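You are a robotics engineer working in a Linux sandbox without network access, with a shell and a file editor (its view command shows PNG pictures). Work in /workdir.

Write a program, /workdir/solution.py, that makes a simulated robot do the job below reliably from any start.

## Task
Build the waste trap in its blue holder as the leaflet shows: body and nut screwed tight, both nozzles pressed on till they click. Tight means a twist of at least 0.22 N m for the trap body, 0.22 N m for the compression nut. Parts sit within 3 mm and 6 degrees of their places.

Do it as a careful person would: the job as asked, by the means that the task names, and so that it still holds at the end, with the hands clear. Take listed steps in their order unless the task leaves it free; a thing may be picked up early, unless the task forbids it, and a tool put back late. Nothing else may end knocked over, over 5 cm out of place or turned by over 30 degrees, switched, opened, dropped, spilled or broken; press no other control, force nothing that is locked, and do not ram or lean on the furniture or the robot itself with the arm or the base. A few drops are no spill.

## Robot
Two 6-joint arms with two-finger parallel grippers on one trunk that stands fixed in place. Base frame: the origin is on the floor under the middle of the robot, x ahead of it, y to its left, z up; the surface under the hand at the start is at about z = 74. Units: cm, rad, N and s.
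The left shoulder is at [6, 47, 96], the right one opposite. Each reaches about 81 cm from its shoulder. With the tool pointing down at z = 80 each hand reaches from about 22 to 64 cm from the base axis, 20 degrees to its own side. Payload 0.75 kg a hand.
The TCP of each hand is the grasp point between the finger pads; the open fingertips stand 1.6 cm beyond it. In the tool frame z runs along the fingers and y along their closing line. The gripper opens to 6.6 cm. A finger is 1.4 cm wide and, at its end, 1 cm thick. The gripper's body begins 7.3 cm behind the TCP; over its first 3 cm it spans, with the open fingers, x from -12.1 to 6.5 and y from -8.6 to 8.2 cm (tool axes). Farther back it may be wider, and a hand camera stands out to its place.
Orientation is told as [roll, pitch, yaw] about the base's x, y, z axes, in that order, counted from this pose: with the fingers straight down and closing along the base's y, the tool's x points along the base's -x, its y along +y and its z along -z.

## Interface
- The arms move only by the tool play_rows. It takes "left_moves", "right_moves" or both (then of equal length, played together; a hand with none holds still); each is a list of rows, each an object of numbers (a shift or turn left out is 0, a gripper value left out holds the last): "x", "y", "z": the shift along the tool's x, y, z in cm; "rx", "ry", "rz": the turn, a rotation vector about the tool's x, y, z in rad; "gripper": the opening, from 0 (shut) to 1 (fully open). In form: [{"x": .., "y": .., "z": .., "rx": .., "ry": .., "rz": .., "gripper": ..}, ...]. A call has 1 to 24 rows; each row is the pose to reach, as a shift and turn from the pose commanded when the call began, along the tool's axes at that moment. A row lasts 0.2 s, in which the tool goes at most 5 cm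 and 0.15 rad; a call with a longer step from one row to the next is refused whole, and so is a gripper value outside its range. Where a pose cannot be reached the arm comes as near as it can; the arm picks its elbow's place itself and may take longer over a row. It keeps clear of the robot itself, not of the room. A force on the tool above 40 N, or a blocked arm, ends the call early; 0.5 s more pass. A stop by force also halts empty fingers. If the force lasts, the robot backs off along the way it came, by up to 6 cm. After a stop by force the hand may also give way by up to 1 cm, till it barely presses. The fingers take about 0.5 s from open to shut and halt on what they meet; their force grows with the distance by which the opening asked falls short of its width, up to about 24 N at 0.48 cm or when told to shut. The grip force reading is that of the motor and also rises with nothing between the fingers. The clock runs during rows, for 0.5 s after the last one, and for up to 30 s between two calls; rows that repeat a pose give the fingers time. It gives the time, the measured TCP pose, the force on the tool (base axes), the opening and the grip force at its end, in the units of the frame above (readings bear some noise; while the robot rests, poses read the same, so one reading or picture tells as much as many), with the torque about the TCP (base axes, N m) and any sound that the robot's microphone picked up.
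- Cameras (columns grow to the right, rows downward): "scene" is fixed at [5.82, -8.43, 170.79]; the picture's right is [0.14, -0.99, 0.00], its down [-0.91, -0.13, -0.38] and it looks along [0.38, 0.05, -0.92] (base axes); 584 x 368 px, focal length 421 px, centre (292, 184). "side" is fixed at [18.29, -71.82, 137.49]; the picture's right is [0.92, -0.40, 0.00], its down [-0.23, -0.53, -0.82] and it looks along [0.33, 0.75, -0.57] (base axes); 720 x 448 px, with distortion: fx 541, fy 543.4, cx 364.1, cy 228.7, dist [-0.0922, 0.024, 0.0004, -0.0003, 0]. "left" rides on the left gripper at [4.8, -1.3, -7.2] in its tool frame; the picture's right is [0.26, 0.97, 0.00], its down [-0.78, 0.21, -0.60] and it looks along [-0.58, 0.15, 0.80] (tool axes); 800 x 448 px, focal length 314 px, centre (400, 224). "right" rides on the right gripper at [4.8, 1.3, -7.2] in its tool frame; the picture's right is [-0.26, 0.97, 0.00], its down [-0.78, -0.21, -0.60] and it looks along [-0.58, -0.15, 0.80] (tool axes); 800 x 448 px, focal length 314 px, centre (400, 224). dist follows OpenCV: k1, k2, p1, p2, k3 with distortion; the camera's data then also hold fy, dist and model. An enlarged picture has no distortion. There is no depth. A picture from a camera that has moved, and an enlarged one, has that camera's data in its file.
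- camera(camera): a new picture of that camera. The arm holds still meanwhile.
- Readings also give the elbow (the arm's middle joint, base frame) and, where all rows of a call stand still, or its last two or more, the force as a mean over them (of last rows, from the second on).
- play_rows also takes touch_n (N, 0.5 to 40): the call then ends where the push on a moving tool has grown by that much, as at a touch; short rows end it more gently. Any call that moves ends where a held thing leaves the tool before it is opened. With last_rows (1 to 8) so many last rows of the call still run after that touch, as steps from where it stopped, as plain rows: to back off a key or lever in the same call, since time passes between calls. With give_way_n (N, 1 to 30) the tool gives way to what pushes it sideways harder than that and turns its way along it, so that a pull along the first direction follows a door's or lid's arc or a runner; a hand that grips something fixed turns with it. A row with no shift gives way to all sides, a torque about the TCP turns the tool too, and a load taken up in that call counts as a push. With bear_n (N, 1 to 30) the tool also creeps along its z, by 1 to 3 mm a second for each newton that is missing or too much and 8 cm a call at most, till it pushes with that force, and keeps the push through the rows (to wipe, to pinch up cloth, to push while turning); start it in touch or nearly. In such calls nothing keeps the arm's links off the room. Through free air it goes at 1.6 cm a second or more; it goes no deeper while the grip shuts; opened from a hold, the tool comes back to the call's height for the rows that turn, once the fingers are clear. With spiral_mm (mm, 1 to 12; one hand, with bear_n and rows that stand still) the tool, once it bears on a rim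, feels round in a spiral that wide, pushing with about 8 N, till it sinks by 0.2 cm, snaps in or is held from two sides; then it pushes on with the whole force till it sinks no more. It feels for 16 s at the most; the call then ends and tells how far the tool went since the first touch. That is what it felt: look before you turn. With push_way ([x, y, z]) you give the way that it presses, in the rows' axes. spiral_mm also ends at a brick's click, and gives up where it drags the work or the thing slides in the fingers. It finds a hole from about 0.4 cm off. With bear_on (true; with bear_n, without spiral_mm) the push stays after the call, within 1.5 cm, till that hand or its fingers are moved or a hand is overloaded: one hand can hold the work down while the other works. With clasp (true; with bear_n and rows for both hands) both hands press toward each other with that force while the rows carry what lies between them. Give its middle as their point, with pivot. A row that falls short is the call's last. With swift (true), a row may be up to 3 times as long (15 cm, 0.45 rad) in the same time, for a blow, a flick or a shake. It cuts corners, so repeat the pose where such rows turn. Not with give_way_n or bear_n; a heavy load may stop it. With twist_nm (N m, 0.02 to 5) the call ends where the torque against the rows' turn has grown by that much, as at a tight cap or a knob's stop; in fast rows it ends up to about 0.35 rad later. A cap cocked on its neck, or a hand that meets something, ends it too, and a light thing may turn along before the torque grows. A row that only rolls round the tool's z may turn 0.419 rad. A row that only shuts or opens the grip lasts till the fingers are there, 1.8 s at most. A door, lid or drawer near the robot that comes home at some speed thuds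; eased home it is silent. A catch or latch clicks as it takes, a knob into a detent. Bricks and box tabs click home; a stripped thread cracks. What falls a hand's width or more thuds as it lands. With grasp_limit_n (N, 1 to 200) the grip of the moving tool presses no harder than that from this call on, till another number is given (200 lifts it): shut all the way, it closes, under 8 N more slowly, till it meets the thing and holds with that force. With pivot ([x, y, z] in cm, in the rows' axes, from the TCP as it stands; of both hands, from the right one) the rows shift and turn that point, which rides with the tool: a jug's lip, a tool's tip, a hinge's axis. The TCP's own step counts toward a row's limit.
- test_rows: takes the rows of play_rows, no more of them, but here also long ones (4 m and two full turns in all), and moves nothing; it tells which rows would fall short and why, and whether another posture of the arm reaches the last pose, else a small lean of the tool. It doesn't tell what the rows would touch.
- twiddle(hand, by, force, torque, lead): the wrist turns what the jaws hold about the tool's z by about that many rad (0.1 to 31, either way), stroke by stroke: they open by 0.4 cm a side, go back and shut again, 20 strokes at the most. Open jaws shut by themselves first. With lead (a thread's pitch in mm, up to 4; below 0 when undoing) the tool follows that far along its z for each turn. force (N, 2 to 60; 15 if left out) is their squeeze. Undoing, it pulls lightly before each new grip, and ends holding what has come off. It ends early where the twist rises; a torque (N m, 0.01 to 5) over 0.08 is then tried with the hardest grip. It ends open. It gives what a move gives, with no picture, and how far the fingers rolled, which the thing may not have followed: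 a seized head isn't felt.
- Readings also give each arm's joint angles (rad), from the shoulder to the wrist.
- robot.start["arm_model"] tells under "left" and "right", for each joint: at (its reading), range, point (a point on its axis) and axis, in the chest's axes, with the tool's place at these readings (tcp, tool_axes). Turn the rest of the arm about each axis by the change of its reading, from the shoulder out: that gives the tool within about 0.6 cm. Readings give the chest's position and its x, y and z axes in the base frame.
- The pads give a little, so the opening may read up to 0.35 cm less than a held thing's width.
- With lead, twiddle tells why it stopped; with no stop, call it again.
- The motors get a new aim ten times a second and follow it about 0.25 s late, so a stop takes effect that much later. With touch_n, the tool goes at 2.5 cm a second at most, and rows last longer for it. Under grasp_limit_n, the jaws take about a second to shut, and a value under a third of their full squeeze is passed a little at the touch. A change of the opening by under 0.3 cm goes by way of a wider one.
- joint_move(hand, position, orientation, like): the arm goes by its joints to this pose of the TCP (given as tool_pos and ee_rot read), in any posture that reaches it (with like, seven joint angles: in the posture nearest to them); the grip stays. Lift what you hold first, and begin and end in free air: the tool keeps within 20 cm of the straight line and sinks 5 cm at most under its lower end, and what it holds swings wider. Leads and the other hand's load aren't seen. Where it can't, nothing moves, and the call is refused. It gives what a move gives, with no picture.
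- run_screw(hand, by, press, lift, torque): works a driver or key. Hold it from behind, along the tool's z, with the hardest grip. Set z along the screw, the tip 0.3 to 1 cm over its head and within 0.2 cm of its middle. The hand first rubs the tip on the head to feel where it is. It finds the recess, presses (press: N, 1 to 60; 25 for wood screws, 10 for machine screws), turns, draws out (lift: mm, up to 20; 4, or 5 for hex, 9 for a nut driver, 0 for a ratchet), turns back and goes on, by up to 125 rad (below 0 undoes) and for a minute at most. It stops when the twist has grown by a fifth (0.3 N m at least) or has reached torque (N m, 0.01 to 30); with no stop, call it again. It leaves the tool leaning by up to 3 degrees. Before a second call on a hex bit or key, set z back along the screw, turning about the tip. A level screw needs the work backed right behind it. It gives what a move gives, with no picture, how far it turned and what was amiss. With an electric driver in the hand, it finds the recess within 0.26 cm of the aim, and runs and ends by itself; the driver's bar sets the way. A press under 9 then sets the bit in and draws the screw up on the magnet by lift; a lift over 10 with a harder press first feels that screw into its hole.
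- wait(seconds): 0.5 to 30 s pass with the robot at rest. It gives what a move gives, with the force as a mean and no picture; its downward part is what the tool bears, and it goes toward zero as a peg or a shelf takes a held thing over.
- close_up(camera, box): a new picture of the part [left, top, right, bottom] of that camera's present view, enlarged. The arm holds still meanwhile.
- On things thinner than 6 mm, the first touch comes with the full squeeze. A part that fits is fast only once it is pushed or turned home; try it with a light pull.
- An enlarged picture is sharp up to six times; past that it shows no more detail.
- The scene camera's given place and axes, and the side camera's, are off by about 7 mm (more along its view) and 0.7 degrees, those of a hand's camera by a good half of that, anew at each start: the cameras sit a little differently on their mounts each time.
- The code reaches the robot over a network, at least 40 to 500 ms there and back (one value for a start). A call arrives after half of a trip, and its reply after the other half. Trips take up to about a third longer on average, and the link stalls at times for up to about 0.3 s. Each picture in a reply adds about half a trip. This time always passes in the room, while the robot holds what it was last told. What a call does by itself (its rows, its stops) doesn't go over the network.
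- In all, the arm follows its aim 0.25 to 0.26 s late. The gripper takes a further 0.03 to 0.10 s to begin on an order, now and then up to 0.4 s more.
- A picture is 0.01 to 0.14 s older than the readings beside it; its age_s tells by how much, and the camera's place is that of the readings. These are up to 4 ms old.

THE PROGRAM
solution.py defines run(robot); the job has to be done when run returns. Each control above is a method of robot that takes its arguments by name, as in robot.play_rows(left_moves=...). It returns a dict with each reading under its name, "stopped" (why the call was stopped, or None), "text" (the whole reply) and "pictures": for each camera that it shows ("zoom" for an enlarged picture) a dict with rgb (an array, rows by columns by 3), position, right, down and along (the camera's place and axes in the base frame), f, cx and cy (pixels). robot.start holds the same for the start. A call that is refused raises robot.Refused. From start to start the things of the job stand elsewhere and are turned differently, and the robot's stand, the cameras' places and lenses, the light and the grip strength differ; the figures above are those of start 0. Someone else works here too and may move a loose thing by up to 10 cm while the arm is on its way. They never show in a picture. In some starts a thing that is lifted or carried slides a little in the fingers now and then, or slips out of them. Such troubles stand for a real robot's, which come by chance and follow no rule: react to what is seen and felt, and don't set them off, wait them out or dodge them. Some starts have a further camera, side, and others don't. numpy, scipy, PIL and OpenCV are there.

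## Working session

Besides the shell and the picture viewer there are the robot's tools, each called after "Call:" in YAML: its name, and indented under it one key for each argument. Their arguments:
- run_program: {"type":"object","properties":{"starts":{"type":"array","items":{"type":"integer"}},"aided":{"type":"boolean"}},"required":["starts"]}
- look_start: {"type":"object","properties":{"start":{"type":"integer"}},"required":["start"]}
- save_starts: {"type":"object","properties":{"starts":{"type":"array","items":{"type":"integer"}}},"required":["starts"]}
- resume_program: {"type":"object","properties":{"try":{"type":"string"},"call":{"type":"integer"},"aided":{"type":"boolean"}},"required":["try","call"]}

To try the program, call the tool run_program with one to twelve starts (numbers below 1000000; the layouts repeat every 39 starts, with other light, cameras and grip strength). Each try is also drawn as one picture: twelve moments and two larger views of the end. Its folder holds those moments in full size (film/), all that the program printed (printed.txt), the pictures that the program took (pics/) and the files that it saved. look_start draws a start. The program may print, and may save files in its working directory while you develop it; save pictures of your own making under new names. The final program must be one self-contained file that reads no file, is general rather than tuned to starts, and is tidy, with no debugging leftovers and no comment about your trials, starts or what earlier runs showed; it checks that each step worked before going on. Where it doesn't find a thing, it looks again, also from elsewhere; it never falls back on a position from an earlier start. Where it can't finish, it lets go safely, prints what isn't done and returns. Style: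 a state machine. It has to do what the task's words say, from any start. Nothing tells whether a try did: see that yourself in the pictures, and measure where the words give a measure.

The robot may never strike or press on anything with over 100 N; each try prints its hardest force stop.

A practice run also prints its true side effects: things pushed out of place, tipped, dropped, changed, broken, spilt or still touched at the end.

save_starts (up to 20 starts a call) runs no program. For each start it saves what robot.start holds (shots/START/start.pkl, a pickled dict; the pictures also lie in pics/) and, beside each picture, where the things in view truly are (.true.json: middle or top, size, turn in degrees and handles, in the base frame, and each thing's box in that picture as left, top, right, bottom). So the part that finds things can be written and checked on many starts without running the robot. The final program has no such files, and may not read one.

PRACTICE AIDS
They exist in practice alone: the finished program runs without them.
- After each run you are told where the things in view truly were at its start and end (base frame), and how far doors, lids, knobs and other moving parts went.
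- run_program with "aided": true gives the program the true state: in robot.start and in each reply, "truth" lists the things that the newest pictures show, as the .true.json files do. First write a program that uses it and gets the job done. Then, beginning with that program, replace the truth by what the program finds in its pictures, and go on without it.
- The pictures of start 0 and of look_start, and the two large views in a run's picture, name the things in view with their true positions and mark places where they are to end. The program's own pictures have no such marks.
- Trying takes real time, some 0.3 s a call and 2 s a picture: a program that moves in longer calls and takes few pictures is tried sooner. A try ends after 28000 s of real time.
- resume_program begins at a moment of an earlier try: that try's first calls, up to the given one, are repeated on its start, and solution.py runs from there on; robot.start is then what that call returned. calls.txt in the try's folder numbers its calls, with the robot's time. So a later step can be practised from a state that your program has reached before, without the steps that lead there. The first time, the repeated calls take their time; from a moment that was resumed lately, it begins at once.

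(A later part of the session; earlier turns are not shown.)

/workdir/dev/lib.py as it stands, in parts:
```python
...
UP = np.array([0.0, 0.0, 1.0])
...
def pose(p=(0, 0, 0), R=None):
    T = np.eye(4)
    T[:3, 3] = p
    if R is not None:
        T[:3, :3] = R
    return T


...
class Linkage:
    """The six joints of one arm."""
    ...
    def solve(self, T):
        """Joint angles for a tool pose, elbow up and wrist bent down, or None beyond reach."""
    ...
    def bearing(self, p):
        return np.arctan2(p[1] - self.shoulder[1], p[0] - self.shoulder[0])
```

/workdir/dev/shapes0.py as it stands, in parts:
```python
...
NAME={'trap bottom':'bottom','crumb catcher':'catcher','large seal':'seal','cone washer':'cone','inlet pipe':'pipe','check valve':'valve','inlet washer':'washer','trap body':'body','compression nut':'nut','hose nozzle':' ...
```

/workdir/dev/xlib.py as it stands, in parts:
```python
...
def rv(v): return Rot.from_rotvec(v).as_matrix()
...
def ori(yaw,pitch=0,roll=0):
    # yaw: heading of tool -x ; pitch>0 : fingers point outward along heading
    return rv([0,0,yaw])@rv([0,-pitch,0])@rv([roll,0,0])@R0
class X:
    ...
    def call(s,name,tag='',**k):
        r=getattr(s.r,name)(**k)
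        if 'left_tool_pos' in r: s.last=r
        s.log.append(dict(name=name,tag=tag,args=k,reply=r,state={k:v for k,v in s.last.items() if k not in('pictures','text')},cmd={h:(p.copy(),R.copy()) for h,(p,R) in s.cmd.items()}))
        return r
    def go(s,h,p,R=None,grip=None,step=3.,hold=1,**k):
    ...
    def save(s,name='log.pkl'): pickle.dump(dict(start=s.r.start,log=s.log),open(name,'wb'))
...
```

```bash
cd /workdir/dev; cat shapes0.py P.json xlib.py ba.py viz.py mont.py show.py
```

```text
# parametrised shapes for offline measuring
from lib import *
import json,os
P=dict(
 holder=dict(hx=5.,hy=6.,t=1.0,ro=4.1,ri=2.85,top=2.2,rc=2.9,zc=2.55,sx=4.,sy=5.,sr=.33,sh=.15),
 board=dict(hx=3.6,hy=19.,t=.8,ribx=3.4,riby0=14.2,riby1=15.8,ribt=1.6,pegy=-12.,pegr=1.2,pegt=3.),
 bottom=dict(hex=2.66,h1=2.0,R=2.8,h2=4.2,rt=2.42,H=5.6,ri=2.15,floor=2.3,hc=5.5,rc=2.34),
 catcher=dict(R=2.0,h=2.0,ri=1.8,rs=.3,hk=3.7,rk=.5,H=5.),
 seal=dict(R=2.9,ri=2.45,H=.5,c=.1),
 cone=dict(R=2.15,ri=1.68,H=.9,hf=.6,r1=1.9,r0=1.8),
 body=dict(R=2.85,h1=6.2,rt=2.15,H=7.8,ri=1.95,ho=3.7,ro=1.7,x1=4.5,x2=6.,Ro=2.05,rio=1.35,rp=1.7,zp=7.3,zq=5.3),
 nut=dict(R=2.62,H=2.2,ri=1.7,t=.3,rin=2.25),
 pipe=dict(R=1.6,H=11.5,Rt=2.05,ht=10.2,ri=1.35,xb=4.8,rb=1.25,b0=7.,b1=10.2,rib=.9,za=8.,bc=9.5,rbc=1.15,bf=7.9,ra=.95),
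 valve=dict(R=.8,h1=1.5,r=.6,H=2.8,c=.12),
 nozzle=dict(R=1.6,h1=1.3,r=.95,H=4.4,ri=.62,rt=.85),
 finger=dict(xf=.81,xb=-.17,zt=1.6,y0=0.,t0=.25,xc=1.74,tc=2.22,yc=.4,xd=-2.17,yd=.55),
 washer=dict(R=2.,H=1.2,hf=.8,r0=1.25,ri=.9),
)
def build(n,p=None):
    class A: pass
    a=A(); a.__dict__.update(p or P[n.rstrip('-')])
    if n=='holder':
        pr=[(a.ro,a.t),(a.ro,a.top),(a.rc,a.top),(a.ri,a.zc),(a.ri,a.t)]
        return Solid(box(-a.hx,a.hx,-a.hy,a.hy,0,a.t,SLATE),*[Block([(*hexagon(r)[j],z) for r,z in pr for j in(k-1,k)],SLATE) for k in range(6)],
            *[Lathe([(0,a.t-.1),(a.sr,a.t-.1),(a.sr,a.t+a.sh),(0,a.t+a.sh)],STEEL,pose((x*a.sx,y*a.sy,0))) for x in(-1,1) for y in(-1,1)])
    if n=='board':
        return Solid(box(-a.hx,a.hx,-a.hy,a.hy,0,a.t,SAGE),box(-a.ribx,a.ribx,a.riby0,a.riby1,a.t,a.ribt,SAGE),Lathe([(0,a.t),(a.pegr,a.t),(a.pegr,a.pegt),(0,a.pegt)],SAGE,pose((0,a.pegy,0))))
    if n=='bottom':
        return Solid(prism(np.array(hexagon(a.hex))[:,::-1],0,a.h1,WHITE),Lathe([(0,a.h1),(a.R,a.h1),(a.R,a.h2),(a.rt,a.h2),(a.rt,a.hc),(a.rc,a.H),(a.ri,a.H),(a.ri,a.floor),(0,a.floor)],WHITE))
    if n=='catcher':
        return Solid(Lathe([(0,0),(a.R,0),(a.R,a.h),(a.ri,a.h),(a.ri,.2),(a.rs,.2),(a.rs,a.hk),(a.rk,a.hk),(a.rk,a.H),(0,a.H)],BLUE))
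    if n=='seal':
        c=a.c
        return Solid(Lathe([(a.ri+c,0),(a.R-c,0),(a.R,c),(a.R,a.H-c),(a.R-c,a.H),(a.ri+c,a.H),(a.ri,a.H-c),(a.ri,c)],BLACK))
    if n=='cone':
        return Solid(Lathe([(a.ri,0),(a.r0,0),(a.r1,a.hf),(a.R,a.hf),(a.R,a.H),(a.ri,a.H)],RED))
    if n=='body':
        return Solid(Lathe([(a.R,0),(a.R,a.h1),(a.rt,a.h1),(a.rt,a.H),(a.ri,a.H),(a.rp,a.zp),(a.rp,a.zq),(2.45,a.zq),(2.45,0)],WHITE),
            Lathe([(0,2.46),(a.ro,2.46),(a.ro,a.x1),(a.Ro,a.x1),(a.Ro,a.x2),(a.rio,a.x2),(a.rio,3),(0,3)],WHITE,pose((0,0,a.ho),rot_y(np.pi/2))))
    if n=='nut':
        return Solid(Lathe([(a.rin,0),(a.R,0),(a.R,a.H),(a.ri,a.H),(a.ri,a.H-a.t),(a.rin,a.H-a.t)],GREY))
    if n=='pipe':
        return Solid(Lathe([(a.ri,0),(a.R,0),(a.R,a.ht),(a.Rt,a.ht),(a.Rt,a.H),(a.ri,a.H)],WHITE),
            *[Lathe([(0,a.b0),(a.rb,a.b0),(a.rb,a.bc),(a.rbc,a.b1),(a.rib,a.b1),(a.rib,a.bf),(0,a.bf)],WHITE,pose((s*a.xb,0,0))) for s in(-1,1)],
            *[Lathe([(0,1.36),(a.ra,1.36),(a.ra,a.xb-.9),(0,a.xb-.9)],WHITE,pose((0,0,a.za),rot_y(s*np.pi/2))) for s in(-1,1)])
    if n=='valve':
        return Solid(Lathe([(0,0),(a.R,0),(a.R,a.h1),(a.r,a.h1),(a.r,a.H-a.c),(a.r-a.c,a.H),(0,a.H)],YELLOW))
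    if n=='nozzle':
        return Solid(Lathe([(a.ri,0),(a.R,0),(a.R,a.h1),(a.r,a.h1),(a.r,a.H-.6),(a.rt,a.H),(a.ri,a.H)],GREY))
    if n in('finger','finger-'):
        s=-1 if n=='finger-' else 1
        C=np.array([(a.xf,a.y0,a.zt),(a.xf,a.t0,a.zt),(a.xb,a.y0,a.zt),(a.xb,a.t0,a.zt),(a.xc,a.yc,-3),(a.xc,a.tc,-3),(a.xd,a.yd,-4),(a.xd,2.2,-4)])*[1,s,1]
        D=np.array([(1.8,.5,-3),(1.8,2.3,-3),(-2.3,.6,-4),(-2.3,2.3,-4),(-3.4,.8,-7.3),(-3.4,2.4,-7.3),(2.2,.7,-7.3),(2.2,2.4,-7.3)])*[1,s,1]
        B=[(2.0+1.25*np.cos(t),s*y,-5.6+1.25*np.sin(t)) for t in np.arange(10)*np.pi/5 for y in (.55,2.35)]
        return Solid(Block(C,BLACK,[(1,5),(0,2),(2,6)]),Block(D,BLACK,[]),Block(B,BLACK,[]))
    if n=='washer':
        return Solid(Lathe([(a.ri,0),(a.r0,0),(a.r0,a.hf),(a.R,a.hf),(a.R,a.H),(a.ri,a.H)],GREEN))
if os.path.exists('/workdir/dev/P.json'):
    for k,v in json.load(open('/workdir/dev/P.json')).items(): P[k].update({a:b for a,b in v.items() if a in P[k]})
NAME={'trap bottom':'bottom','crumb catcher':'catcher','large seal':'seal','cone washer':'cone','inlet pipe':'pipe','check valve':'valve','inlet washer':'washer','trap body':'body','compression nut':'nut','hose nozzle':'nozzle','parts board':'board'}
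{"holder": {"hx": 4.965096500606437, "hy": 5.949296821117552, "t": 1.170895368106807, "ro": 3.9232690137329396, "ri": 2.610012182640823, "top": 2.81913718401013, "rc": 2.8038706277082577, "zc": 2.645436623963556, "sx": 4.0051571729990165, "sy": 5.007210208361982, "sr": 0.3001376518262186, "sh": 0.25142058172174536}, "board": {"hx": 3.591470526724779, "hy": 19.00062506679273, "t": 0.7352973026524438, "ribx": 3.4129560326840007, "riby0": 14.148343030718374, "riby1": 15.914086108667172, "ribt": 1.5651575324152025, "pegy": -12.50823223558504, "pegr": 1.2167210482111463, "pegt": 2.791333123083588}, "bottom": {"hex": 2.4392921653600026, "h1": 2.021117149781647, "R": 2.821262118218672, "h2": 4.058740154358953, "rt": 2.445804601925166, "H": 5.6, "ri": 2.1065401938355754, "floor": 2.4815981383245185, "hc": 5.553313836410157, "rc": 2.3985902315858643}, "catcher": {"R": 1.968128313807345, "h": 2.281806070993069, "ri": 1.7338904610085932, "rs": 0.3553274416557949, "hk": 3.7772903159207853, "rk": 0.6467468661574668, "H": 5.0}, "seal": {"R": 2.8801501533209817, "ri": 2.5149763920069543, "H": 0.5, "c": 0.055051662812340724}, "cone": {"R": 2.1447173338636514, "ri": 1.6872210203561413, "H": 0.9, "hf": 0.4449649919656647, "r1": 1.9, "r0": 1.6892641412741434}, "body": {"R": 2.9017953960789225, "h1": 5.766622071850108, "rt": 2.2038497260781975, "H": 7.8, "ri": 1.8889126898456963, "ho": 3.4760524232248535, "ro": 1.601299045980022, "x1": 4.518226461066821, "x2": 5.9911946769383, "Ro": 1.9468108513115738, "rio": 1.3318941641526103, "rp": 1.6437052972666633, "zp": 7.353227067564218, "zq": 5.529417452255862}, "nut": {"R": 2.6425126920569597, "H": 2.2, "ri": 1.6404402402135956, "t": 0.2823158675028605, "rin": 2.467063588884567}, "pipe": {"R": 1.6033032918272812, "H": 11.5, "Rt": 2.099757492939297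, "ht": 10.033306660019486, "ri": 1.2820814770958027, "xb": 4.808832327243918, "rb": 1.2563478621032946, "b0": 6.390871094474837, "b1": 9.512479808422212, "rib": 0.8355157585688113, "za": 7.005077034333727, "bc": 9.490079678063939, "rbc": 1.252519424690154, "bf": 8.018932578102074, "ra": 0.9098860179844309}, "valve": {"R": 0.8016031981691529, "h1": 1.4731788934149395, "r": 0.596326871107242, "H": 2.8, "c": 0.12424484833135158}, "nozzle": {"R": 1.6208358538561867, "h1": 1.303042925671487, "r": 1.0501814627731525, "H": 4.4, "ri": 0.675875784046305, "rt": 0.8995766379577441}, "finger": {"xf": 0.8706237343961525, "xb": -0.10793796081766979, "zt": 1.6, "y0": -0.04165682765235408, "t0": 0.16120437646606295, "xc": 1.7843896708983336, "tc": 2.182832353374652, "yc": 0.4, "xd": -2.107827773246019, "yd": 0.5072278337639263}, "washer": {"R": 1.993295482392124, "H": 1.2, "hf": 0.7317488516316798, "r0": 0.9443260177390684, "ri": 0.9487751626411302}}import numpy as np, pickle, time, os, sys
from scipy.spatial.transform import Rotation as Rot
R0=np.diag([-1.,1.,-1.])
def rpy2R(r): return Rot.from_euler('xyz',r).as_matrix()@R0
def R2rpy(R): return Rot.from_matrix(R@R0.T).as_euler('xyz')
def rv(v): return Rot.from_rotvec(v).as_matrix()
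def lg(R): return Rot.from_matrix(R).as_rotvec()
def ori(yaw,pitch=0,roll=0):
    # yaw: heading of tool -x ; pitch>0 : fingers point outward along heading
    return rv([0,0,yaw])@rv([0,-pitch,0])@rv([roll,0,0])@R0
class X:
    def __init__(s,robot):
        s.r=robot; s.last=robot.start; s.log=[]; s.cmd={}
        for h in('left','right'): s.cmd[h]=s.pose(h)
    def pose(s,h): return np.array(s.last[h+'_tool_pos']),rpy2R(s.last[h+'_ee_rot'])
    def call(s,name,tag='',**k):
        r=getattr(s.r,name)(**k)
        if 'left_tool_pos' in r: s.last=r
        s.log.append(dict(name=name,tag=tag,args=k,reply=r,state={k:v for k,v in s.last.items() if k not in('pictures','text')},cmd={h:(p.copy(),R.copy()) for h,(p,R) in s.cmd.items()}))
        return r
    def go(s,h,p,R=None,grip=None,step=3.,hold=1,**k):
        p0,Rr=s.cmd[h]; p=np.array(p,float); R=Rr if R is None else R
        n=int(max(1,np.ceil(np.linalg.norm(p-p0)/step),np.ceil(np.linalg.norm(lg(Rr.T@R))/0.14)))
        w=lg(Rr.T@R)
        poses=[(p0+(p-p0)*i/n,Rr@rv(w*i/n)) for i in range(1,n+1)]+[(p,R)]*hold
        while poses:
            part,poses=poses[:24],poses[24:]
            a,A=s.cmd[h]; rows=[]
            for q,Q in part:
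                d=A.T@(q-a); t=lg(A.T@Q)
                row=dict(zip(('x','y','z','rx','ry','rz'),map(float,[*d,*t])))
                if grip is not None: row['gripper']=grip
                rows.append(row)
            s.cmd[h]=part[-1]
            r=s.call('play_rows',**{h+'_moves':rows},**k)
            if r['stopped']: print('stopped',r['stopped']); break
        return r
    def rep(s,h,tag=''):
        p,R=s.pose(h); c,C=s.cmd[h]
        print(tag,h,'t',s.last['time'],'cmd',c.round(2),'err',(p-c).round(2),np.degrees(lg(R@C.T)).round(2),'F',s.last[h+'_force'],'M',s.last[h+'_moment'],'op',s.last[h+'_opening'])
    def save(s,name='log.pkl'): pickle.dump(dict(start=s.r.start,log=s.log),open(name,'wb'))
def proj(c,P):
    d=np.asarray(P,float)-c['position']; z=d@c['along']
    u,v=d@c['right']/z,d@c['down']/z
    if 'dist' in c:
        k=c['dist']; r2=u*u+v*v; g=1+k[0]*r2+k[1]*r2*r2; return np.array([c['cx']+c['f']*u*g,c['cy']+c['fy']*v*g])
    return np.array([c['cx']+c['f']*u,c['cy']+c['f']*v])
def zbox(c,P,zoom):
    H,W=c['rgb'].shape[:2]; u,v=proj(c,P); w,h=W/zoom/2,H/zoom/2
    u=np.clip(u,w,W-w); v=np.clip(v,h,H-h)
    return [float(u-w),float(v-h),float(u+w),float(v+h)]
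from shapes0 import *
import scipy.linalg
def rpyT(st,h): return pose(st[h+'_tool_pos'],Rotation.from_euler('xyz',st[h+'_ee_rot']).as_matrix()@DOWN)
def bundle(groups,names,reaches,free=None,psig=.3,fixed=(),noise=1.5,spacing=7):
    """groups: list of (views,things,room); things have .name ; optimises links and P[names]"""
    links=loose_links([f for vs,ts,r in groups for f in [v.camera for v in vs]+list(ts)])
    keys=[(n,k) for n in names for k in P[n] if (n,k) not in fixed and (free is None or (n,k) in free)]
    P0={k:P[k[0]][k[1]] for k in keys}
    place={l:slice(6*i,6*i+6) for i,l in enumerate(links)}; N=6*len(links); M=N+len(keys)
    allth=list({id(t):t for vs,ts,r in groups for t in r}.values())
    for reach in reaches:
        sol={n:build(n) for n in set(t.name for t in allth)}
        for t in allth: t.solid=sol[t.name]
        pert={}
        for n in sol:
            for j,(b,k) in enumerate(keys):
                if b==n.rstrip('-'): p=dict(P[b]); p[k]+=1e-4; pert[n,j]=build(n,p)
        outs=[o for vs,ts,r in groups for v in vs for t in ts if len(o:=Outline(v,t,r,spacing))]
        for o in outs:
            o.search(reach*max(1,(o.view.f/400)**.5) if reach>2 else reach); o.d={}
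            X0=o.thing.solid.edges(o.eye,o.gap)[0]
            for (n,j),s in pert.items():
                if n==o.thing.name:
                    X=s.edges(o.eye,o.gap)[0]
                    if X.shape==X0.shape:
                        D=(X-X0)[o.kept]/1e-4
                        if 1e-3<np.abs(D).max()<20: o.d[j]=D
        for share in(.7,.5,.35,.25):
            tol=max(share*reach,.8)
            H=np.zeros((M,M));g=np.zeros(M)
            for l,at in place.items():
                H[at,at]=np.diag(l.spread**-2.); g[at]=twist(inverse(l.mean)@l.T)/l.spread**2
            for j,k in enumerate(keys): H[N+j,N+j]=psig**-2; g[N+j]=(P[k[0]][k[1]]-P0[k])/psig**2
            rms=[]
            for o in outs:
                m,w=o.misfit(tol); rms.append((m*m*w).sum()/max(w.sum(),1e-9)); w=w/max(noise,tol)**2
                sl=o.slopes(); pl=o.pull()@o.view.camera.T[:3,:3].T@o.thing.T[:3,:3]
                idx=[i for l in sl for i in range(place[l].start,place[l].stop)]+[N+j for j in o.d]
                if not idx: continue
                J=np.column_stack(list(sl.values())+[(pl*D).sum(1) for D in o.d.values()])
                H[np.ix_(idx,idx)]+=J.T@(w[:,None]*J); g[idx]+=J.T@(w*m)
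            st=-np.linalg.solve(H,g)
            for l,at in place.items(): l.T=l.T@untwist(st[at])
            for j,k in enumerate(keys): P[k[0]][k[1]]+=float(st[N+j])
            for o in outs:
                for j,D in o.d.items(): o.points=o.points+D*st[N+j]
        print('reach',reach,'rms',np.sqrt(np.mean(rms)).round(2),flush=True)
    sol={n:build(n) for n in set(t.name for t in allth)}
    for t in allth: t.solid=sol[t.name]
    C=np.sqrt(np.diag(np.linalg.inv(H)))
    for n in names: print(n,' '.join(f"{k[1]}={P[n][k[1]]:.3f}"+(f"(±{C[N+j]:.2f})" if C[N+j]>.015 else '') for j,k in enumerate(keys) if k[0]==n))
    return outs
def saveP(): json.dump(P,open('/workdir/dev/P.json','w'))
def mk(name,*links):
    f=Frame(*links,solid=build(name)); f.name=name; return f
def fingers(tool,op,sp=None): return [mk(n,*tool,Link(pose((0,s*op/2,0)),sp)) for n,s in(('finger',1),('finger-',-1))]
def truth_room(T,sxy=.04):
    room=[]
    for t in T:
        n=NAME.get(t['name'])
        if not n: continue
        c=np.array(t['centre']); yaw=np.radians(t['yaw'])
        if n=='board': yaw+=np.pi/2
        R=rot_z(yaw); p=np.array([c[0],c[1],t['foot_top_z'][0]])
        if n=='body': p-=R@[1.55,0,0]
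        room.append(mk(n,Link(pose(p,R),[sxy,sxy,.002 if n!='seal' else .05,1e-4,1e-4,.02])))
    return room
def all_truth(L):
    T={}
    for r in [L['start']]+[e['reply'] for e in L['log']]:
        for t in r.get('truth',[]): T[t['name'],tuple(t['centre'])]=t
    return list(T.values())
EYE={h:pose([4.82,-1.28*s,-7.2],Rotation.from_matrix([[.256*s,-.775,-.578],[.9667,.2055*s,.1527*s],[0,-.5977,.8017]]).as_matrix()) for h,s in(('left',1),('right',-1))}
def eye_cal(start,h):
    l=Link(EYE[h],[.3,.3,.4]+[.004]*3); v=View(start['pictures'][h],Frame(l)); r=fingers([],6.62)
    align(v,r,r,l); fit([v],r,r,(8,4,2)); l.believe([.02]*3+[.002]*3); return l
from lib import *
def draw(view,room,things=None,scale=1,spacing=3.0,color=(0,255,255),outs=None):
    im=np.clip(view.rgb[:,:,::-1],0,255).astype(np.uint8).copy()
    im=cv2.resize(im,None,fx=scale,fy=scale,interpolation=cv2.INTER_CUBIC)
    for t in things or room:
        o=Outline(view,t,room,spacing)
        for p in o.pixels:
            q=((p+.5)*scale-.5).round().astype(int)
            im[q[1],q[0]]=color
            if scale>=1: im[q[1]:q[1]+2,q[0]:q[0]+2]=color
    return im
import sys, numpy as np, cv2
def mont(ims,cols,scale=1.0,out='/tmp/m.png'):
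    ims=[cv2.imread(i) if isinstance(i,str) else i for i in ims]
    ims=[cv2.resize(i,None,fx=scale,fy=scale,interpolation=cv2.INTER_AREA) if scale!=1 else i for i in ims]
    H=max(i.shape[0] for i in ims);W=max(i.shape[1] for i in ims)
    rows=(len(ims)+cols-1)//cols
    M=np.zeros((rows*H,cols*W,3),np.uint8)
    for k,i in enumerate(ims): M[k//cols*H:k//cols*H+i.shape[0],k%cols*W:k%cols*W+i.shape[1]]=i
    cv2.imwrite(out,M)
if __name__=='__main__': mont(sys.argv[3:],int(sys.argv[1]),float(sys.argv[2]))
import pickle,sys,re,cv2
sys.path.insert(0,'/workdir/dev')
from mont import mont
L=pickle.load(open(sys.argv[1]+'/log.pkl','rb'))
ims=[]
for i,e in enumerate(L['log']):
    if re.search(sys.argv[2],e['tag']) and e['reply'].get('pictures'):
        im=list(e['reply']['pictures'].values())[0]['rgb'][:,:,::-1].copy()
        if len(sys.argv)>5: im=im[::-1,::-1].copy()
        cv2.putText(im,f"{i} {e['tag']}",(3,14),0,0.5,(0,255,255),1); ims.append(im)
mont(ims,int(sys.argv[3]),float(sys.argv[4]))
```

```bash
cd /workdir; ls runs/003_start8 runs/003_start8/pics | head -50; cat start0/pics/000_scene.json; cat shots/8/pics/*scene*.true.json | head -c 4500
```

```text
runs/003_start8:
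calls.txt
film
film.png
log.pkl
pics
printed.txt
solution.py

runs/003_start8/pics:
000_left.json
000_left.png
000_right.json
000_right.png
000_scene.json
000_scene.png
000_side.json
000_side.png
004_scene.json
004_scene.png
008_right.json
008_right.png
010_right.json
010_right.png
012_right.json
012_right.png
015_right.json
015_right.png
017_right.json
017_right.png
019_right.json
019_right.png
022_right.json
022_right.png
024_right.json
024_right.png
027_right.json
027_right.png
029_right.json
029_right.png
031_right.json
031_right.png
035_left.json
035_left.png
038_left.json
038_left.png
040_left.json
040_left.png
042_left.json
042_left.png
{"position": [5.82, -8.43, 170.79], "right": [0.1436, -0.9896, 0.0], "down": [-0.9144, -0.1327, -0.3824], "along": [0.3784, 0.0549, -0.924], "f": 420.6, "cx": 292.0, "cy": 184.0, "age_s": 0.027}{"time_s": 0.0, "things": [{"name": "trap bottom", "centre": [48.0, 10.8, 76.8], "size": [5.6, 5.6, 5.6], "yaw": -110.0, "tilt": 0, "foot_top_z": [74.0, 79.6], "box": [256, 160, 277, 181]}, {"name": "crumb catcher", "centre": [33.2, 23.4, 76.5], "size": [4.0, 4.0, 5.0], "yaw": 121.0, "tilt": 0, "foot_top_z": [74.0, 79.0], "box": [217, 217, 231, 232]}, {"name": "large seal", "centre": [59.1, 10.0, 75.8], "size": [5.8, 5.8, 0.5], "yaw": -91.0, "tilt": 0, "foot_top_z": [75.6, 76.1], "box": [259, 124, 279, 143]}, {"name": "cone washer", "centre": [49.5, 2.5, 74.4], "size": [4.3, 4.3, 0.9], "yaw": -41.0, "tilt": 0, "foot_top_z": [74.0, 74.9], "box": [288, 158, 303, 173]}, {"name": "inlet pipe", "centre": [58.5, -10.2, 80.5], "size": [12.1, 4.2, 11.5], "yaw": -106.0, "tilt": 0, "foot_top_z": [74.8, 86.3], "box": [319, 113, 365, 139]}, {"name": "check valve", "centre": [34.2, -15.3, 75.4], "size": [1.6, 1.6, 2.8], "yaw": 84.0, "tilt": 0, "foot_top_z":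 [74.0, 76.8]}, {"name": "check valve", "centre": [33.7, -0.8, 75.4], "size": [1.6, 1.6, 2.8], "yaw": -140.0, "tilt": 0, "foot_top_z": [74.0, 76.8]}, {"name": "inlet washer", "centre": [46.0, -16.5, 74.6], "size": [4.0, 4.0, 1.2], "yaw": 78.0, "tilt": 0, "foot_top_z": [74.0, 75.2], "box": [356, 168, 370, 182]}, {"name": "trap body", "centre": [43.9, 21.2, 77.9], "size": [8.9, 5.8, 7.8], "yaw": -113.0, "tilt": 0, "foot_top_z": [74.0, 81.8], "box": [218, 172, 236, 196]}, {"name": "compression nut", "centre": [35.1, 7.3, 75.1], "size": [5.3, 5.3, 2.2], "yaw": -92.0, "tilt": 0, "foot_top_z": [74.0, 76.2], "box": [271, 206, 290, 226]}, {"name": "hose nozzle", "centre": [31.7, -10.2, 76.2], "size": [3.2, 3.2, 4.4], "yaw": -103.0, "tilt": 0, "foot_top_z": [74.0, 78.4], "box": [337, 220, 350, 232]}, {"name": "hose nozzle", "centre": [45.0, -29.4, 76.2], "size": [3.2, 3.2, 4.4], "yaw": 143.0, "tilt": 0, "foot_top_z": [74.0, 78.4], "box": [406, 171, 415, 183]}, {"name": "hub nut", "centre": [40.0, 30.0, 74.9], "size": [3.3, 3.3, 1.8], "yaw": -90.0, "tilt": 0, "foot_top_z": [74.0, 75.8]}, {"name": "white jet", "centre": [33.7, 29.4, 74.6], "size": [1.6, 1.6, 1.3], "yaw": -90.0, "tilt": 0, "foot_top_z": [74.0, 75.3], "box": [200, 221, 206, 227]}, {"name": "bearing washer", "centre": [48.0, 30.8, 75.7], "size": [3.4, 3.4, 0.6], "yaw": -90.0, "tilt": 0, "foot_top_z": [75.4, 76.0]}, {"name": "white jet", "centre": [33.7, 34.1, 74.6], "size": [1.6, 1.6, 1.3], "yaw": -90.0, "tilt": 0, "foot_top_z": [74.0, 75.3]}]}
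```

View /workdir/start0/pics/000_side.png

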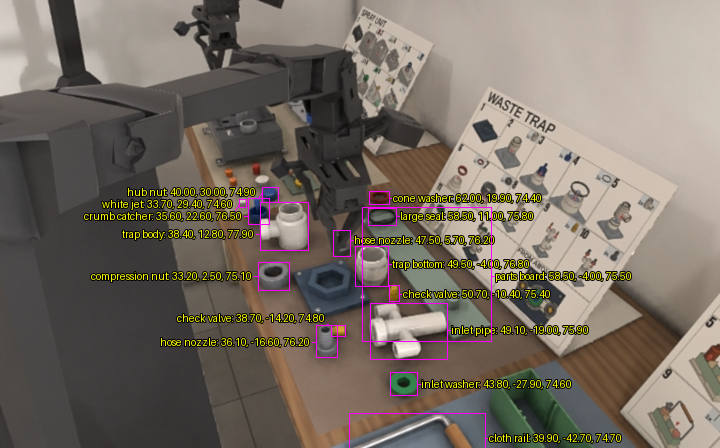

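Call:
save_starts:
  starts: [12,13,14,15,16,17,18,19,20,21,22,23,24]

```text
shots/12: start.pkl, pics/000_scene.true.json, pics/000_right.true.json, pics/000_left.true.json, pics/000_side.true.json
shots/13: start.pkl, pics/000_scene.true.json, pics/000_right.true.json, pics/000_left.true.json, pics/000_side.true.json
shots/14: start.pkl, pics/000_scene.true.json, pics/000_right.true.json, pics/000_left.true.json, pics/000_side.true.json
shots/15: start.pkl, pics/000_scene.true.json, pics/000_right.true.json, pics/000_left.true.json, pics/000_side.true.json
shots/16: start.pkl, pics/000_scene.true.json, pics/000_right.true.json, pics/000_left.true.json, pics/000_side.true.json
shots/17: start.pkl, pics/000_scene.true.json, pics/000_right.true.json, pics/000_left.true.json, pics/000_side.true.json
shots/18: start.pkl, pics/000_scene.true.json, pics/000_right.true.json, pics/000_left.true.json, pics/000_side.true.json
shots/19: start.pkl, pics/000_scene.true.json, pics/000_right.true.json, pics/000_left.true.json, pics/000_side.true.json
shots/20: start.pkl, pics/000_scene.true.json, pics/000_right.true.json, pics/000_left.true.json, pics/000_side.true.json
shots/21: start.pkl, pics/000_scene.true.json, pics/000_right.true.json, pics/000_left.true.json, pics/000_side.true.json
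shots/22: start.pkl, pics/000_scene.true.json, pics/000_right.true.json, pics/000_left.true.json, pics/000_side.true.json
shots/23: start.pkl, pics/000_scene.true.json, pics/000_right.true.json, pics/000_left.true.json, pics/000_side.true.json
shots/24: start.pkl, pics/000_scene.true.json, pics/000_right.true.json, pics/000_left.true.json, pics/000_side.true.json
```

```bash
cd /workdir/dev; cat > /tmp/a.py <<'E'
import json,glob,pickle,sys
sys.path.insert(0,'/workdir/dev')
from ba import *
def truth(s):
    T={}
    for f in glob.glob(f'/workdir/shots/{s}/pics/*.true.json'):
        for t in json.load(open(f))['things']: T[t['name'],tuple(t['centre'])]=t
    return list(T.values())
if __name__=='__main__':
  for s in range(25):
    T=truth(s); st=pickle.load(open(f'/workdir/shots/{s}/start.pkl','rb'))
    b=[t for t in T if t['name']=='parts board']
    out=f"{s:2d} ch{np.round(st['chest position'],1).tolist() if 'chest position' in st else ''} "
    if b:
        b=b[0]; y=np.radians(b['yaw']+90); h=np.array(b['centre'][:2])-17*np.array([np.cos(y),np.sin(y)])
        out+=f"H({h[0]:.0f},{h[1]:.0f},{b['yaw']+90:.0f}) d{min(np.hypot(h[0]-6,h[1]-47),np.hypot(h[0]-6,h[1]+47)):.1f} "
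    for t in sorted(T,key=lambda t:NAME.get(t['name'],'z')):
        n=NAME.get(t['name'])
        if n and n!='board':
            c=t['centre']; d=min(np.hypot(c[0]-6,c[1]-47),np.hypot(c[0]-6,c[1]+47))
            out+=f"{n[:3]}({c[0]:.0f},{c[1]:.0f}"+(f",T{t['tilt']:.0f}" if t['tilt']>2 else '')+(f",z{t['foot_top_z'][0]}" if t['foot_top_z'][0]>74.05 and n!='seal' else '')+')'+(f"!{d:.0f}" if d>58 else '')+' '
    print(out)
E
python /tmp/a.py
```

```text
 0 ch[-0.0, -0.0, 96.0] H(42,-4,0) d55.8 bod(38,13) bot(50,-4)!61 cat(36,23) con(62,20)!62 noz(48,6)!59 noz(36,-17) nut(33,2) pip(49,-19,T87) sea(58,11)!64 val(51,-10) val(39,-14,T90) was(44,-28) 
 1 ch[-0.0, 0.0, 96.0] bod(29,4) bot(33,22) cat(36,14) con(58,7,T22)!65 noz(55,-21) noz(32,-25) nut(37,-17) pip(56,-8,z74.8)!63 sea(54,20) val(62,-20)!62 val(45,-10) was(42,15) 
 2 ch[-0.0, -0.0, 96.0] bod(46,7) bot(34,14) cat(44,16) con(51,-6)!61 noz(35,5) noz(40,-33) nut(53,-34) pip(48,-16) sea(58,6)!67 val(33,-8) val(33,-0) was(36,-22) 
 3 ch[-0.0, -0.0, 96.0] bod(36,12) bot(34,-5) cat(46,6) con(65,-12)!69 noz(47,-31) noz(43,-22) nut(34,-23) pip(60,-27,z74.8) sea(58,6)!67 val(52,4)!63 val(50,-9) was(34,4) 
 4 ch[0.0, -0.0, 96.0] bod(40,21) bot(29,22) cat(32,-9) con(56,3,z74.8)!67 noz(28,10) noz(31,-24) nut(45,8) pip(56,-13,z74.8)!61 sea(54,16) val(39,-8) val(34,-17) was(50,28) 
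 5 ch[-0.0, -0.0, 96.0] H(36,-2,0) d54.3 bod(45,25) bot(38,14) cat(45,4) con(60,-8)!67 noz(54,-25) noz(28,-4) nut(33,-15) pip(53,-14,z74.8) sea(53,13) val(45,-6) val(31,-22) was(42,-18) 
 6 ch[-0.0, 0.0, 96.0] H(42,9,-3) d51.9 bod(36,20) bot(33,-8) cat(56,31) con(63,16,T19)!65 noz(40,-17) noz(32,7) nut(48,-9) pip(61,-2,z74.8)!71 sea(59,23)!58 val(39,-6) val(56,-16)!59 was(46,18) 
 7 ch[0.0, 0.0, 96.0] bod(54,22) bot(42,34) cat(51,35) con(62,17,z74.8)!63 noz(53,-14) noz(35,18) nut(41,-3) pip(58,-6)!66 sea(64,32)!60 val(36,-15) val(42,-15) was(54,1)!67 
 8 ch[-0.0, 0.0, 96.0] bod(44,21) bot(48,11) cat(33,23) con(50,2)!62 noz(32,-10) noz(45,-29) nut(35,7) pip(58,-10,z74.8)!64 sea(59,10)!65 val(34,-15) val(34,-1) was(46,-16) 
 9 ch[0.0, -0.0, 96.0] H(40,6,3) d53.7 bod(46,24) bot(36,21) cat(49,34) con(42,-6) noz(65,15)!67 noz(34,-4) nut(32,9) pip(55,-11,z74.8)!61 sea(57,22) val(33,-12) val(38,-13) was(53,4,T24)!63 
10 ch[0.0, 0.0, 96.0] bod(52,32) bot(41,21) cat(32,18) con(61,12,z74.8)!65 noz(40,-19) noz(44,-13) nut(32,-4) pip(58,-3,z74.8)!68 sea(58,21)!59 val(50,6)!60 val(34,-18) was(42,-5) 
11 ch[-0.0, 0.0, 96.0] bod(48,13) bot(56,23) cat(38,17) con(49,3)!62 noz(41,-22) noz(33,-21) nut(38,10) pip(59,-28,T92) sea(58,10)!64 val(33,-8) val(34,-26) was(30,5) 
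12 ch[-0.0, 0.0, 96.0] bod(51,13) bot(42,21) cat(36,31) con(65,9,T18)!70 noz(52,2)!64 noz(33,-12) nut(33,-5) pip(61,-15)!63 sea(60,23)!59 val(31,4) val(47,-10) was(63,-5,z74.8)!71 
13 ch[0.0, -0.0, 96.0] bod(33,36) bot(45,38) cat(32,24) con(60,15)!62 noz(41,0)!59 noz(37,-5) nut(29,-0) pip(50,-6,z74.8)!60 sea(54,26) val(43,-7) val(29,-8) was(42,23) 
14 ch[-0.0, 0.0, 96.0] H(46,9,0) d55.6 bod(52,36) bot(51,-5)!62 cat(62,42) con(66,-11,T19)!70 noz(55,-16)!58 noz(37,3) nut(40,-12) pip(57,4)!67 sea(63,24)!62 val(37,17) val(38,13) was(42,28) 
15 ch[-0.0, 0.0, 96.0] H(36,1,0) d55.2 bod(42,19) bot(31,14) cat(27,-2) con(53,28) noz(34,-12) noz(46,-23) nut(29,-12) pip(42,-15,T87) sea(54,16) val(57,-21) val(46,-18) was(45,6) 
16 ch[-0.0, -0.0, 96.0] bod(49,17) bot(38,17) cat(40,26) con(34,2) noz(51,7)!60 noz(31,-13) nut(43,-9) pip(58,-8,z74.8)!65 sea(59,12)!64 val(32,12) val(50,-20) was(49,27) 
17 ch[-0.0, 0.0, 96.0] bod(40,10) bot(36,21) cat(30,12) con(48,22) noz(40,-14) noz(44,-21) nut(32,-14) pip(61,0,z74.8)!72 sea(58,11)!64 val(40,-23) val(35,-26) was(62,22)!61 
18 ch[0.0, -0.0, 96.0] H(36,6,0) d51.1 bod(50,32) bot(30,28) cat(40,31) con(30,-8) noz(46,7) noz(38,-10) nut(29,4) pip(46,-4)!59 sea(54,21) val(35,-16) val(47,-19) was(34,19) 
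19 ch[-0.0, -0.0, 96.0] bod(49,14) bot(33,7) cat(34,17) con(37,-14) noz(50,2)!63 noz(51,-26) nut(34,-23) pip(49,-18) sea(62,12)!66 val(40,15) val(32,-9) was(48,-5,T13)!59 
20 ch[-0.0, -0.0, 96.0] bod(33,1) bot(45,-17) cat(33,17) con(61,-5)!69 noz(35,-32) noz(27,-23) nut(35,-20) pip(59,-34,T87) sea(54,6)!63 val(42,-32) val(30,-7) was(51,-2,z74.8)!63 
21 ch[-0.0, -0.0, 96.0] H(42,-4,0) d55.8 bod(46,22) bot(32,3) cat(48,9) con(33,12) noz(45,-23) noz(66,-25)!64 nut(38,-20) pip(52,-4)!62 sea(58,11)!64 val(67,-18)!68 val(32,-12) was(63,-4,T24)!71 
22 ch[-0.0, 0.0, 96.0] H(36,11,0) d47.2 bod(38,34) bot(29,7) cat(44,21) con(59,7,T6)!66 noz(27,25) noz(26,-13) nut(51,-13) pip(34,-5) sea(54,26) val(47,10) val(28,-1) was(46,-2)!60 
23 ch[-0.0, -0.0, 96.0] H(37,11,0) d47.1 bod(42,31) bot(57,37) cat(29,23) con(44,7) noz(27,10) noz(53,-16) nut(35,-4) pip(62,-3,T54)!71 sea(54,26) val(26,16) val(46,0)!61 was(47,17) 
24 ch[-0.0, 0.0, 96.0] bod(36,10) bot(34,22) cat(46,20) con(51,-1,z74.8)!64 noz(27,-3) noz(27,-13) nut(48,-28) pip(38,-22) sea(54,11)!60 val(46,5) val(35,-11) was(46,-9) 
```

```bash
cd /workdir/dev; cat > /tmp/b.py <<'E'
import sys,pickle
sys.path.insert(0,'/workdir/dev')
from ba import *
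np.set_printoptions(linewidth=200,suppress=True)
for run in ('005_start8',):
    L=pickle.load(open(f'/workdir/runs/{run}/log.pkl','rb')); st=L['start']
    print([k for k in st if k!='pictures'])
    for h in('left','right'):
        K=Linkage(st['arm_model'][h],np.array(st['chest position']))
        print(h,K.limits.round(2).tolist())
        prev=np.delete(st[h+'_joint angles'],2)
        for e in L['log']:
            if e['name']=='play_rows' and h+'_moves' in e['args']:
                q=np.delete(e['reply'][h+'_joint angles'],2); qc=K.solve(pose(*e['cmd'][h]))
                if qc is None: continue
                print(q.round(2),'dq',(q-prev).round(2),'err mrad',((q-qc)*1000).round(0),np.round(e['reply'][h+'_force']))
                prev=q
    print(e['reply']['text'][:900] if 'text' in e['reply'] else '')
    print([e['reply']['text'] for e in L['log'] if e['name']=='play_rows'][3])
E
python /tmp/b.py
```

```text
['stopped', 'text', 'time', 'left_tool_pos', 'left_ee_rot', 'left_force', 'left_moment', 'left_opening', 'left_grip_force', 'left_joint angles', 'left_elbow', 'right_tool_pos', 'right_ee_rot', 'right_force', 'right_moment', 'right_opening', 'right_grip_force', 'right_joint angles', 'right_elbow', 'chest position', 'chest axes', 'truth', 'arm_model']
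left [[-3.05, 3.05], [-1.82, 1.22], [0.03, 3.11], [-3.05, 3.05], [-1.83, 2.2], [-3.05, 3.05]]
[ 0.1  -0.56  2.12  0.01  1.58  0.11] dq [-0.63 -0.8   0.61  0.01  0.16 -0.62] err mrad [-2. -5.  2.  9. -6.  1.] [ 7. -1.  3.]
[ 0.1  -0.56  2.12  0.01  1.58  0.11] dq [0. 0. 0. 0. 0. 0.] err mrad [-2. -5.  5.  9. -6.  1.] [ 6. -1.  2.]
[ 0.1  -0.56  2.12  0.01  1.58  0.11] dq [0. 0. 0. 0. 0. 0.] err mrad [-2. -5.  5.  9. -4.  1.] [ 2.  1. -0.]
[ 0.1  -0.56  2.12  0.01  1.58  0.11] dq [0. 0. 0. 0. 0. 0.] err mrad [-2. -5.  5.  9. -4.  1.] [ 2.  0. -0.]
[ 0.1  -0.56  2.12  0.01  1.58  0.11] dq [0. 0. 0. 0. 0. 0.] err mrad [-2. -5.  5.  9. -4.  1.] [ 2. -0. -0.]
[ 0.1  -0.57  2.12  0.01  1.58  0.11] dq [ 0. -0.  0.  0.  0.  0.] err mrad [-2. -7.  5.  9. -2.  1.] [ 2.  0. -1.]
[ 0.1  -0.57  2.12  0.01  1.58  0.11] dq [0. 0. 0. 0. 0. 0.] err mrad [-2. -7.  5.  9. -2.  1.] [ 2. -0. -0.]
[0.83 0.67 0.76 0.   1.72 0.83] dq [ 0.72  1.24 -1.37 -0.01  0.14  0.72] err mrad [ 1. -1.  1. -0.  4.  2.] [-4.  3. -1.]
[0.83 0.68 0.89 0.   1.6  0.83] dq [ 0.    0.    0.13  0.   -0.12  0.  ] err mrad [ 1. 15.  9. -0. -5.  2.] [ 4. -5. -3.]
[0.83 0.67 0.88 0.   1.6  0.32] dq [ 0.   -0.   -0.01  0.    0.01 -0.5 ] err mrad [ 1. 14.  0. -0.  2. -0.] [ 4. -5. -0.]
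[ 0.83  0.67  0.88  0.    1.6  -0.27] dq [ 0.   0.   0.   0.   0.  -0.6] err mrad [ 1. 14.  0.  0.  2.  3.] [ 5. -5.  0.]
[0.83 0.67 0.87 0.   1.6  1.32] dq [ 0.   -0.   -0.01  0.    0.    1.59] err mrad [ 1. 12. -8. -0.  4. -4.] [ 8. -7.  2.]
[ 0.09 -0.56  2.12  0.01  1.58  0.09] dq [-0.73 -1.23  1.24  0.01 -0.03 -1.23] err mrad [-12.   1.  -2.   9.  -4. -12.] [ 8. -0.  3.]
[ 0.84 -0.22  2.34 -0.08  0.67  0.19] dq [ 0.74  0.34  0.22 -0.08 -0.9   0.09] err mrad [ -1. -12.  -3.   1.   6.  -1.] [-0.  2.  4.]
[ 0.72  0.09  1.93 -0.05  0.82  0.15] dq [-0.12  0.32 -0.41  0.02  0.15 -0.04] err mrad [  4. -11.   8.  -5.   1.   2.] [-8.  5. -0.]
[ 0.7   0.52  1.19 -0.01  1.34  0.1 ] dq [-0.02  0.42 -0.74  0.04  0.52 -0.05] err mrad [ 5. -6.  3. -2.  3.  6.] [-12.  10.  -3.]
[ 0.96  0.51  1.39 -0.    1.26  0.05] dq [ 0.26 -0.01  0.2   0.01 -0.08 -0.05] err mrad [  7.  12. -10.  -5.  11.   6.] [  7. -10.  -1.]
[ 0.83  0.41  1.54  0.17  1.09 -0.95] dq [-0.13 -0.1   0.15  0.17 -0.17 -1.  ] err mrad [  0.  19. -10.  -5.  10.   2.] [ 10. -11.  -1.]
[ 0.84  0.37  1.55 -0.    1.23  1.43] dq [ 0.01 -0.05  0.01 -0.17  0.15  2.38] err mrad [ 3.  1.  8. -3. -1. -4.] [-3.  4. -3.]
[ 0.71  0.37  1.54 -0.    1.24  2.3 ] dq [-0.13  0.   -0.01  0.    0.01  0.87] err mrad [ 3. -2.  3. -3.  2. -4.] [-2.  1.  1.]
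[ 1.06 -0.19  2.56 -0.66  0.32  0.96] dq [ 0.36 -0.56  1.02 -0.66 -0.92 -1.35] err mrad [-4.  5. -9.  4. 10. -4.] [ 4. -7. -2.]
[ 0.1  -0.57  2.13  0.01  1.58  0.09] dq [-0.97 -0.38 -0.43  0.68  1.26 -0.86] err mrad [ -7. -11.  14.  14.  -4. -11.] [-4.  1. -5.]
right [[-3.05, 3.05], [-1.82, 1.22], [0.03, 3.11], [-3.05, 3.05], [-1.83, 2.2], [-3.05, 3.05]]
[ 0.1  -0.56  2.12  0.01  1.58  0.1 ] dq [-0.8  -0.79  0.78  0.01 -0.01 -0.79] err mrad [-5.  1.  3. 12. -6. -1.] [7. 2. 3.]
[ 0.1  -0.56  2.13  0.01  1.58  0.1 ] dq [ 0.   -0.    0.01  0.    0.   -0.  ] err mrad [-5. -2.  9. 14. -4. -3.] [5. 1. 1.]
[ 0.1  -0.56  2.13  0.01  1.58  0.1 ] dq [ 0. -0.  0. -0.  0.  0.] err mrad [-5. -4.  9. 12. -4. -1.] [5. 0. 4.]
[ 0.1  -0.56  2.13  0.01  1.58  0.1 ] dq [ 0. -0.  0.  0.  0.  0.] err mrad [-5. -5. 10. 12. -4. -1.] [ 4. -1.  2.]
[ 0.09 -0.56  2.13  0.02  1.58  0.09] dq [-0.01  0.    0.    0.01  0.   -0.02] err mrad [-11.  -5.  10.  17.  -4. -17.] [-0.  1. -0.]
[ 0.09 -0.56  2.13  0.02  1.58  0.09] dq [0.   0.   0.   0.   0.   0.01] err mrad [-11.  -5.  10.  17.  -4. -10.] [-0. -0. -1.]
[ 0.09 -0.56  2.13  0.02  1.58  0.09] dq [0. 0. 0. 0. 0. 0.] err mrad [-11.  -5.  10.  17.  -4. -10.] [ 0.  0. -1.]
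[ 0.81 -0.11  1.98  0.36  0.57 -0.52] dq [ 0.72  0.46 -0.15  0.35 -1.   -0.62] err mrad [ 4. -7. 13. -5.  0.  7.] [-6. -7. -1.]
[ 0.72 -0.06  2.16  0.12  0.68 -0.26] dq [-0.1   0.04  0.18 -0.25  0.11  0.26] err mrad [  4. -11.  -6.  13.  -3.  -8.] [1. 1. 3.]
[ 0.59  0.08  1.96  0.02  0.81 -0.02] dq [-0.12  0.14 -0.2  -0.1   0.12  0.24] err mrad [ -1.  -4.   7.  13.  -2. -13.] [-8. -5. -1.]
[ 0.67  0.54  1.12  0.01  1.39 -0.02] dq [ 0.08  0.47 -0.84 -0.01  0.58 -0.  ] err mrad [-3. -7.  8.  5.  3. -0.] [-13. -10.  -4.]
[0.92 0.55 1.33 0.   1.28 0.02] dq [ 0.24  0.    0.21 -0.   -0.11  0.04] err mrad [ 3.  7. -2.  2.  5.  2.] [ 8. 12. -1.]
[ 0.83  0.52  1.41  0.16  1.11 -0.94] dq [-0.09 -0.03  0.08  0.16 -0.16 -0.95] err mrad [ 3. 18. -6. -8.  6.  7.] [ 8.  8. -2.]
[0.83 0.55 1.23 0.   1.36 1.42] dq [ 0.    0.04 -0.18 -0.16  0.24  2.36] err mrad [-0. -6.  5.  2. -1. -5.] [-8. -7. -1.]
[0.71 0.48 1.38 0.   1.3  2.3 ] dq [-0.12 -0.07  0.15  0.   -0.06  0.88] err mrad [ -1.  24. -13.   5.   8. -11.] [13. 12. -0.]
[ 1.04 -0.1   2.47 -0.64  0.3   0.92] dq [ 0.33 -0.59  1.09 -0.64 -0.99 -1.38] err mrad [  2.   9.  -8. -20.   3.  29.] [ 6.  9. -2.]
[ 0.09 -0.57  2.14  0.02  1.57  0.09] dq [-0.95 -0.47 -0.33  0.66  1.26 -0.83] err mrad [-18.  -9.  24.  19. -16. -18.] [-5.  1. -7.]
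time: 126.5
left_tool_pos: [24.71, 44.91, 104.73]
left_ee_rot: [-0.014, 0.0, -0.002]
left_force: [-4.1, 0.8, -5.4]
left_moment: [0.01, -0.26, 0.04]
left_opening: 6.59
left_grip_force: 0.1
left_joint angles: [0.098, -0.571, 0.0, 2.133, 0.014, 1.578, 0.094]
left_elbow: [-5.1, 47.86, 124.72]
right_tool_pos: [24.9, -45.0, 104.63]
right_ee_rot: [0.021, -0.003, 0.0]
right_force: [-0.9, -0.1, -0.1]
right_moment: [-0.04, -0.04, 0.01]
right_opening: 6.61
right_grip_force: 0.0
right_joint angles: [0.084, -0.567, 0.0, 2.135, 0.019, 1.569, 0.084]
right_elbow: [-5.04, -48.05, 124.43]
left joints allow a turn about the tool's z of: [3.142, -2.967]
chest position: [-0.01, 0.01, 96.04]
chest axes: [[1.0, 0.0, 0.0], [0.0, 1.0, 0.0], [0.0, 0.0, 1.0]]
time: 10.4
left_tool_pos: [24.96, 44.86, 104.93]
left_ee_rot: [-0.01, -0.007, 0.004]
left_force: [2.1, 0.6, -0.4]
left_mean force: [2.89, -0.27, 0.0]
left_moment: [-0.08, -0.25, 0.0]
left_opening: 4.98
left_grip_force: 0.1
left_joint angles: [0.103, -0.565, 0.0, 2.124, 0.009, 1.578, 0.106]
left_elbow: [-4.88, 48.15, 124.47]
right_tool_pos: [25.02, -44.88, 104.79]
right_ee_rot: [0.012, 0.0, -0.004]
right_force: [6.2, 0.8, 3.3]
right_mean force: [6.52, 1.13, 2.58]
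right_moment: [-0.04, -0.26, -0.02]
right_opening: 6.64
right_grip_force: 0.0
right_joint angles: [0.099, -0.56, 0.0, 2.124, 0.012, 1.576, 0.103]
right_elbow: [-5.02, -47.95, 124.45]
left joints allow a turn about the tool's z of: [3.142, -2.967]
chest position: [-0.01, 0.01, 96.04]
chest axes: [[1.0, 0.0, 0.0], [0.0, 1.0, 0.0], [0.0, 0.0, 1.0]]
```

```bash
cd /workdir/dev; cat > e4.py <<'E'
def run(robot):
    x=X(robot); h='right'
    K=Linkage(robot.start['arm_model'][h],np.array(robot.start['chest position']))
    p=np.array([42.,-8.,95.]); R=ori(K.bearing(p))
    x.go(h,p,R,step=3)
    for i in range(3): x.call('wait',tag='rest',seconds=2)
    b=K.bearing(p); rad=np.array([np.cos(b),np.sin(b),0]); tan=np.array([-np.sin(b),np.cos(b),0])
    for name,d in(('tan',tan),('rad',rad),('z',UP)):
        for k in list(range(1,9))+list(range(7,-9,-1))+list(range(-7,1)):
            x.go(h,p+d*k*.15,R,hold=0); x.log[-1]['tag']=f'{name} {k}'
    for name,d in(('rtan',tan),('rrad',rad),('rz',UP)):
        for k in list(range(1,6))+list(range(4,-6,-1))+list(range(-4,1)):
            x.go(h,p,rv(d*k*.008)@R,hold=0); x.log[-1]['tag']=f'{name} {k}'
    for sp in(.1,.3,1.):
        for k in (1,2,3,2,1,0):
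            x.go(h,p-UP*k*1.5,R,step=sp,hold=0); x.log[-1]['tag']=f'down{sp} {k}'
    x.save()
E
cat lib.py xlib.py e4.py > ../solution.py
```

```text
(no output)
```

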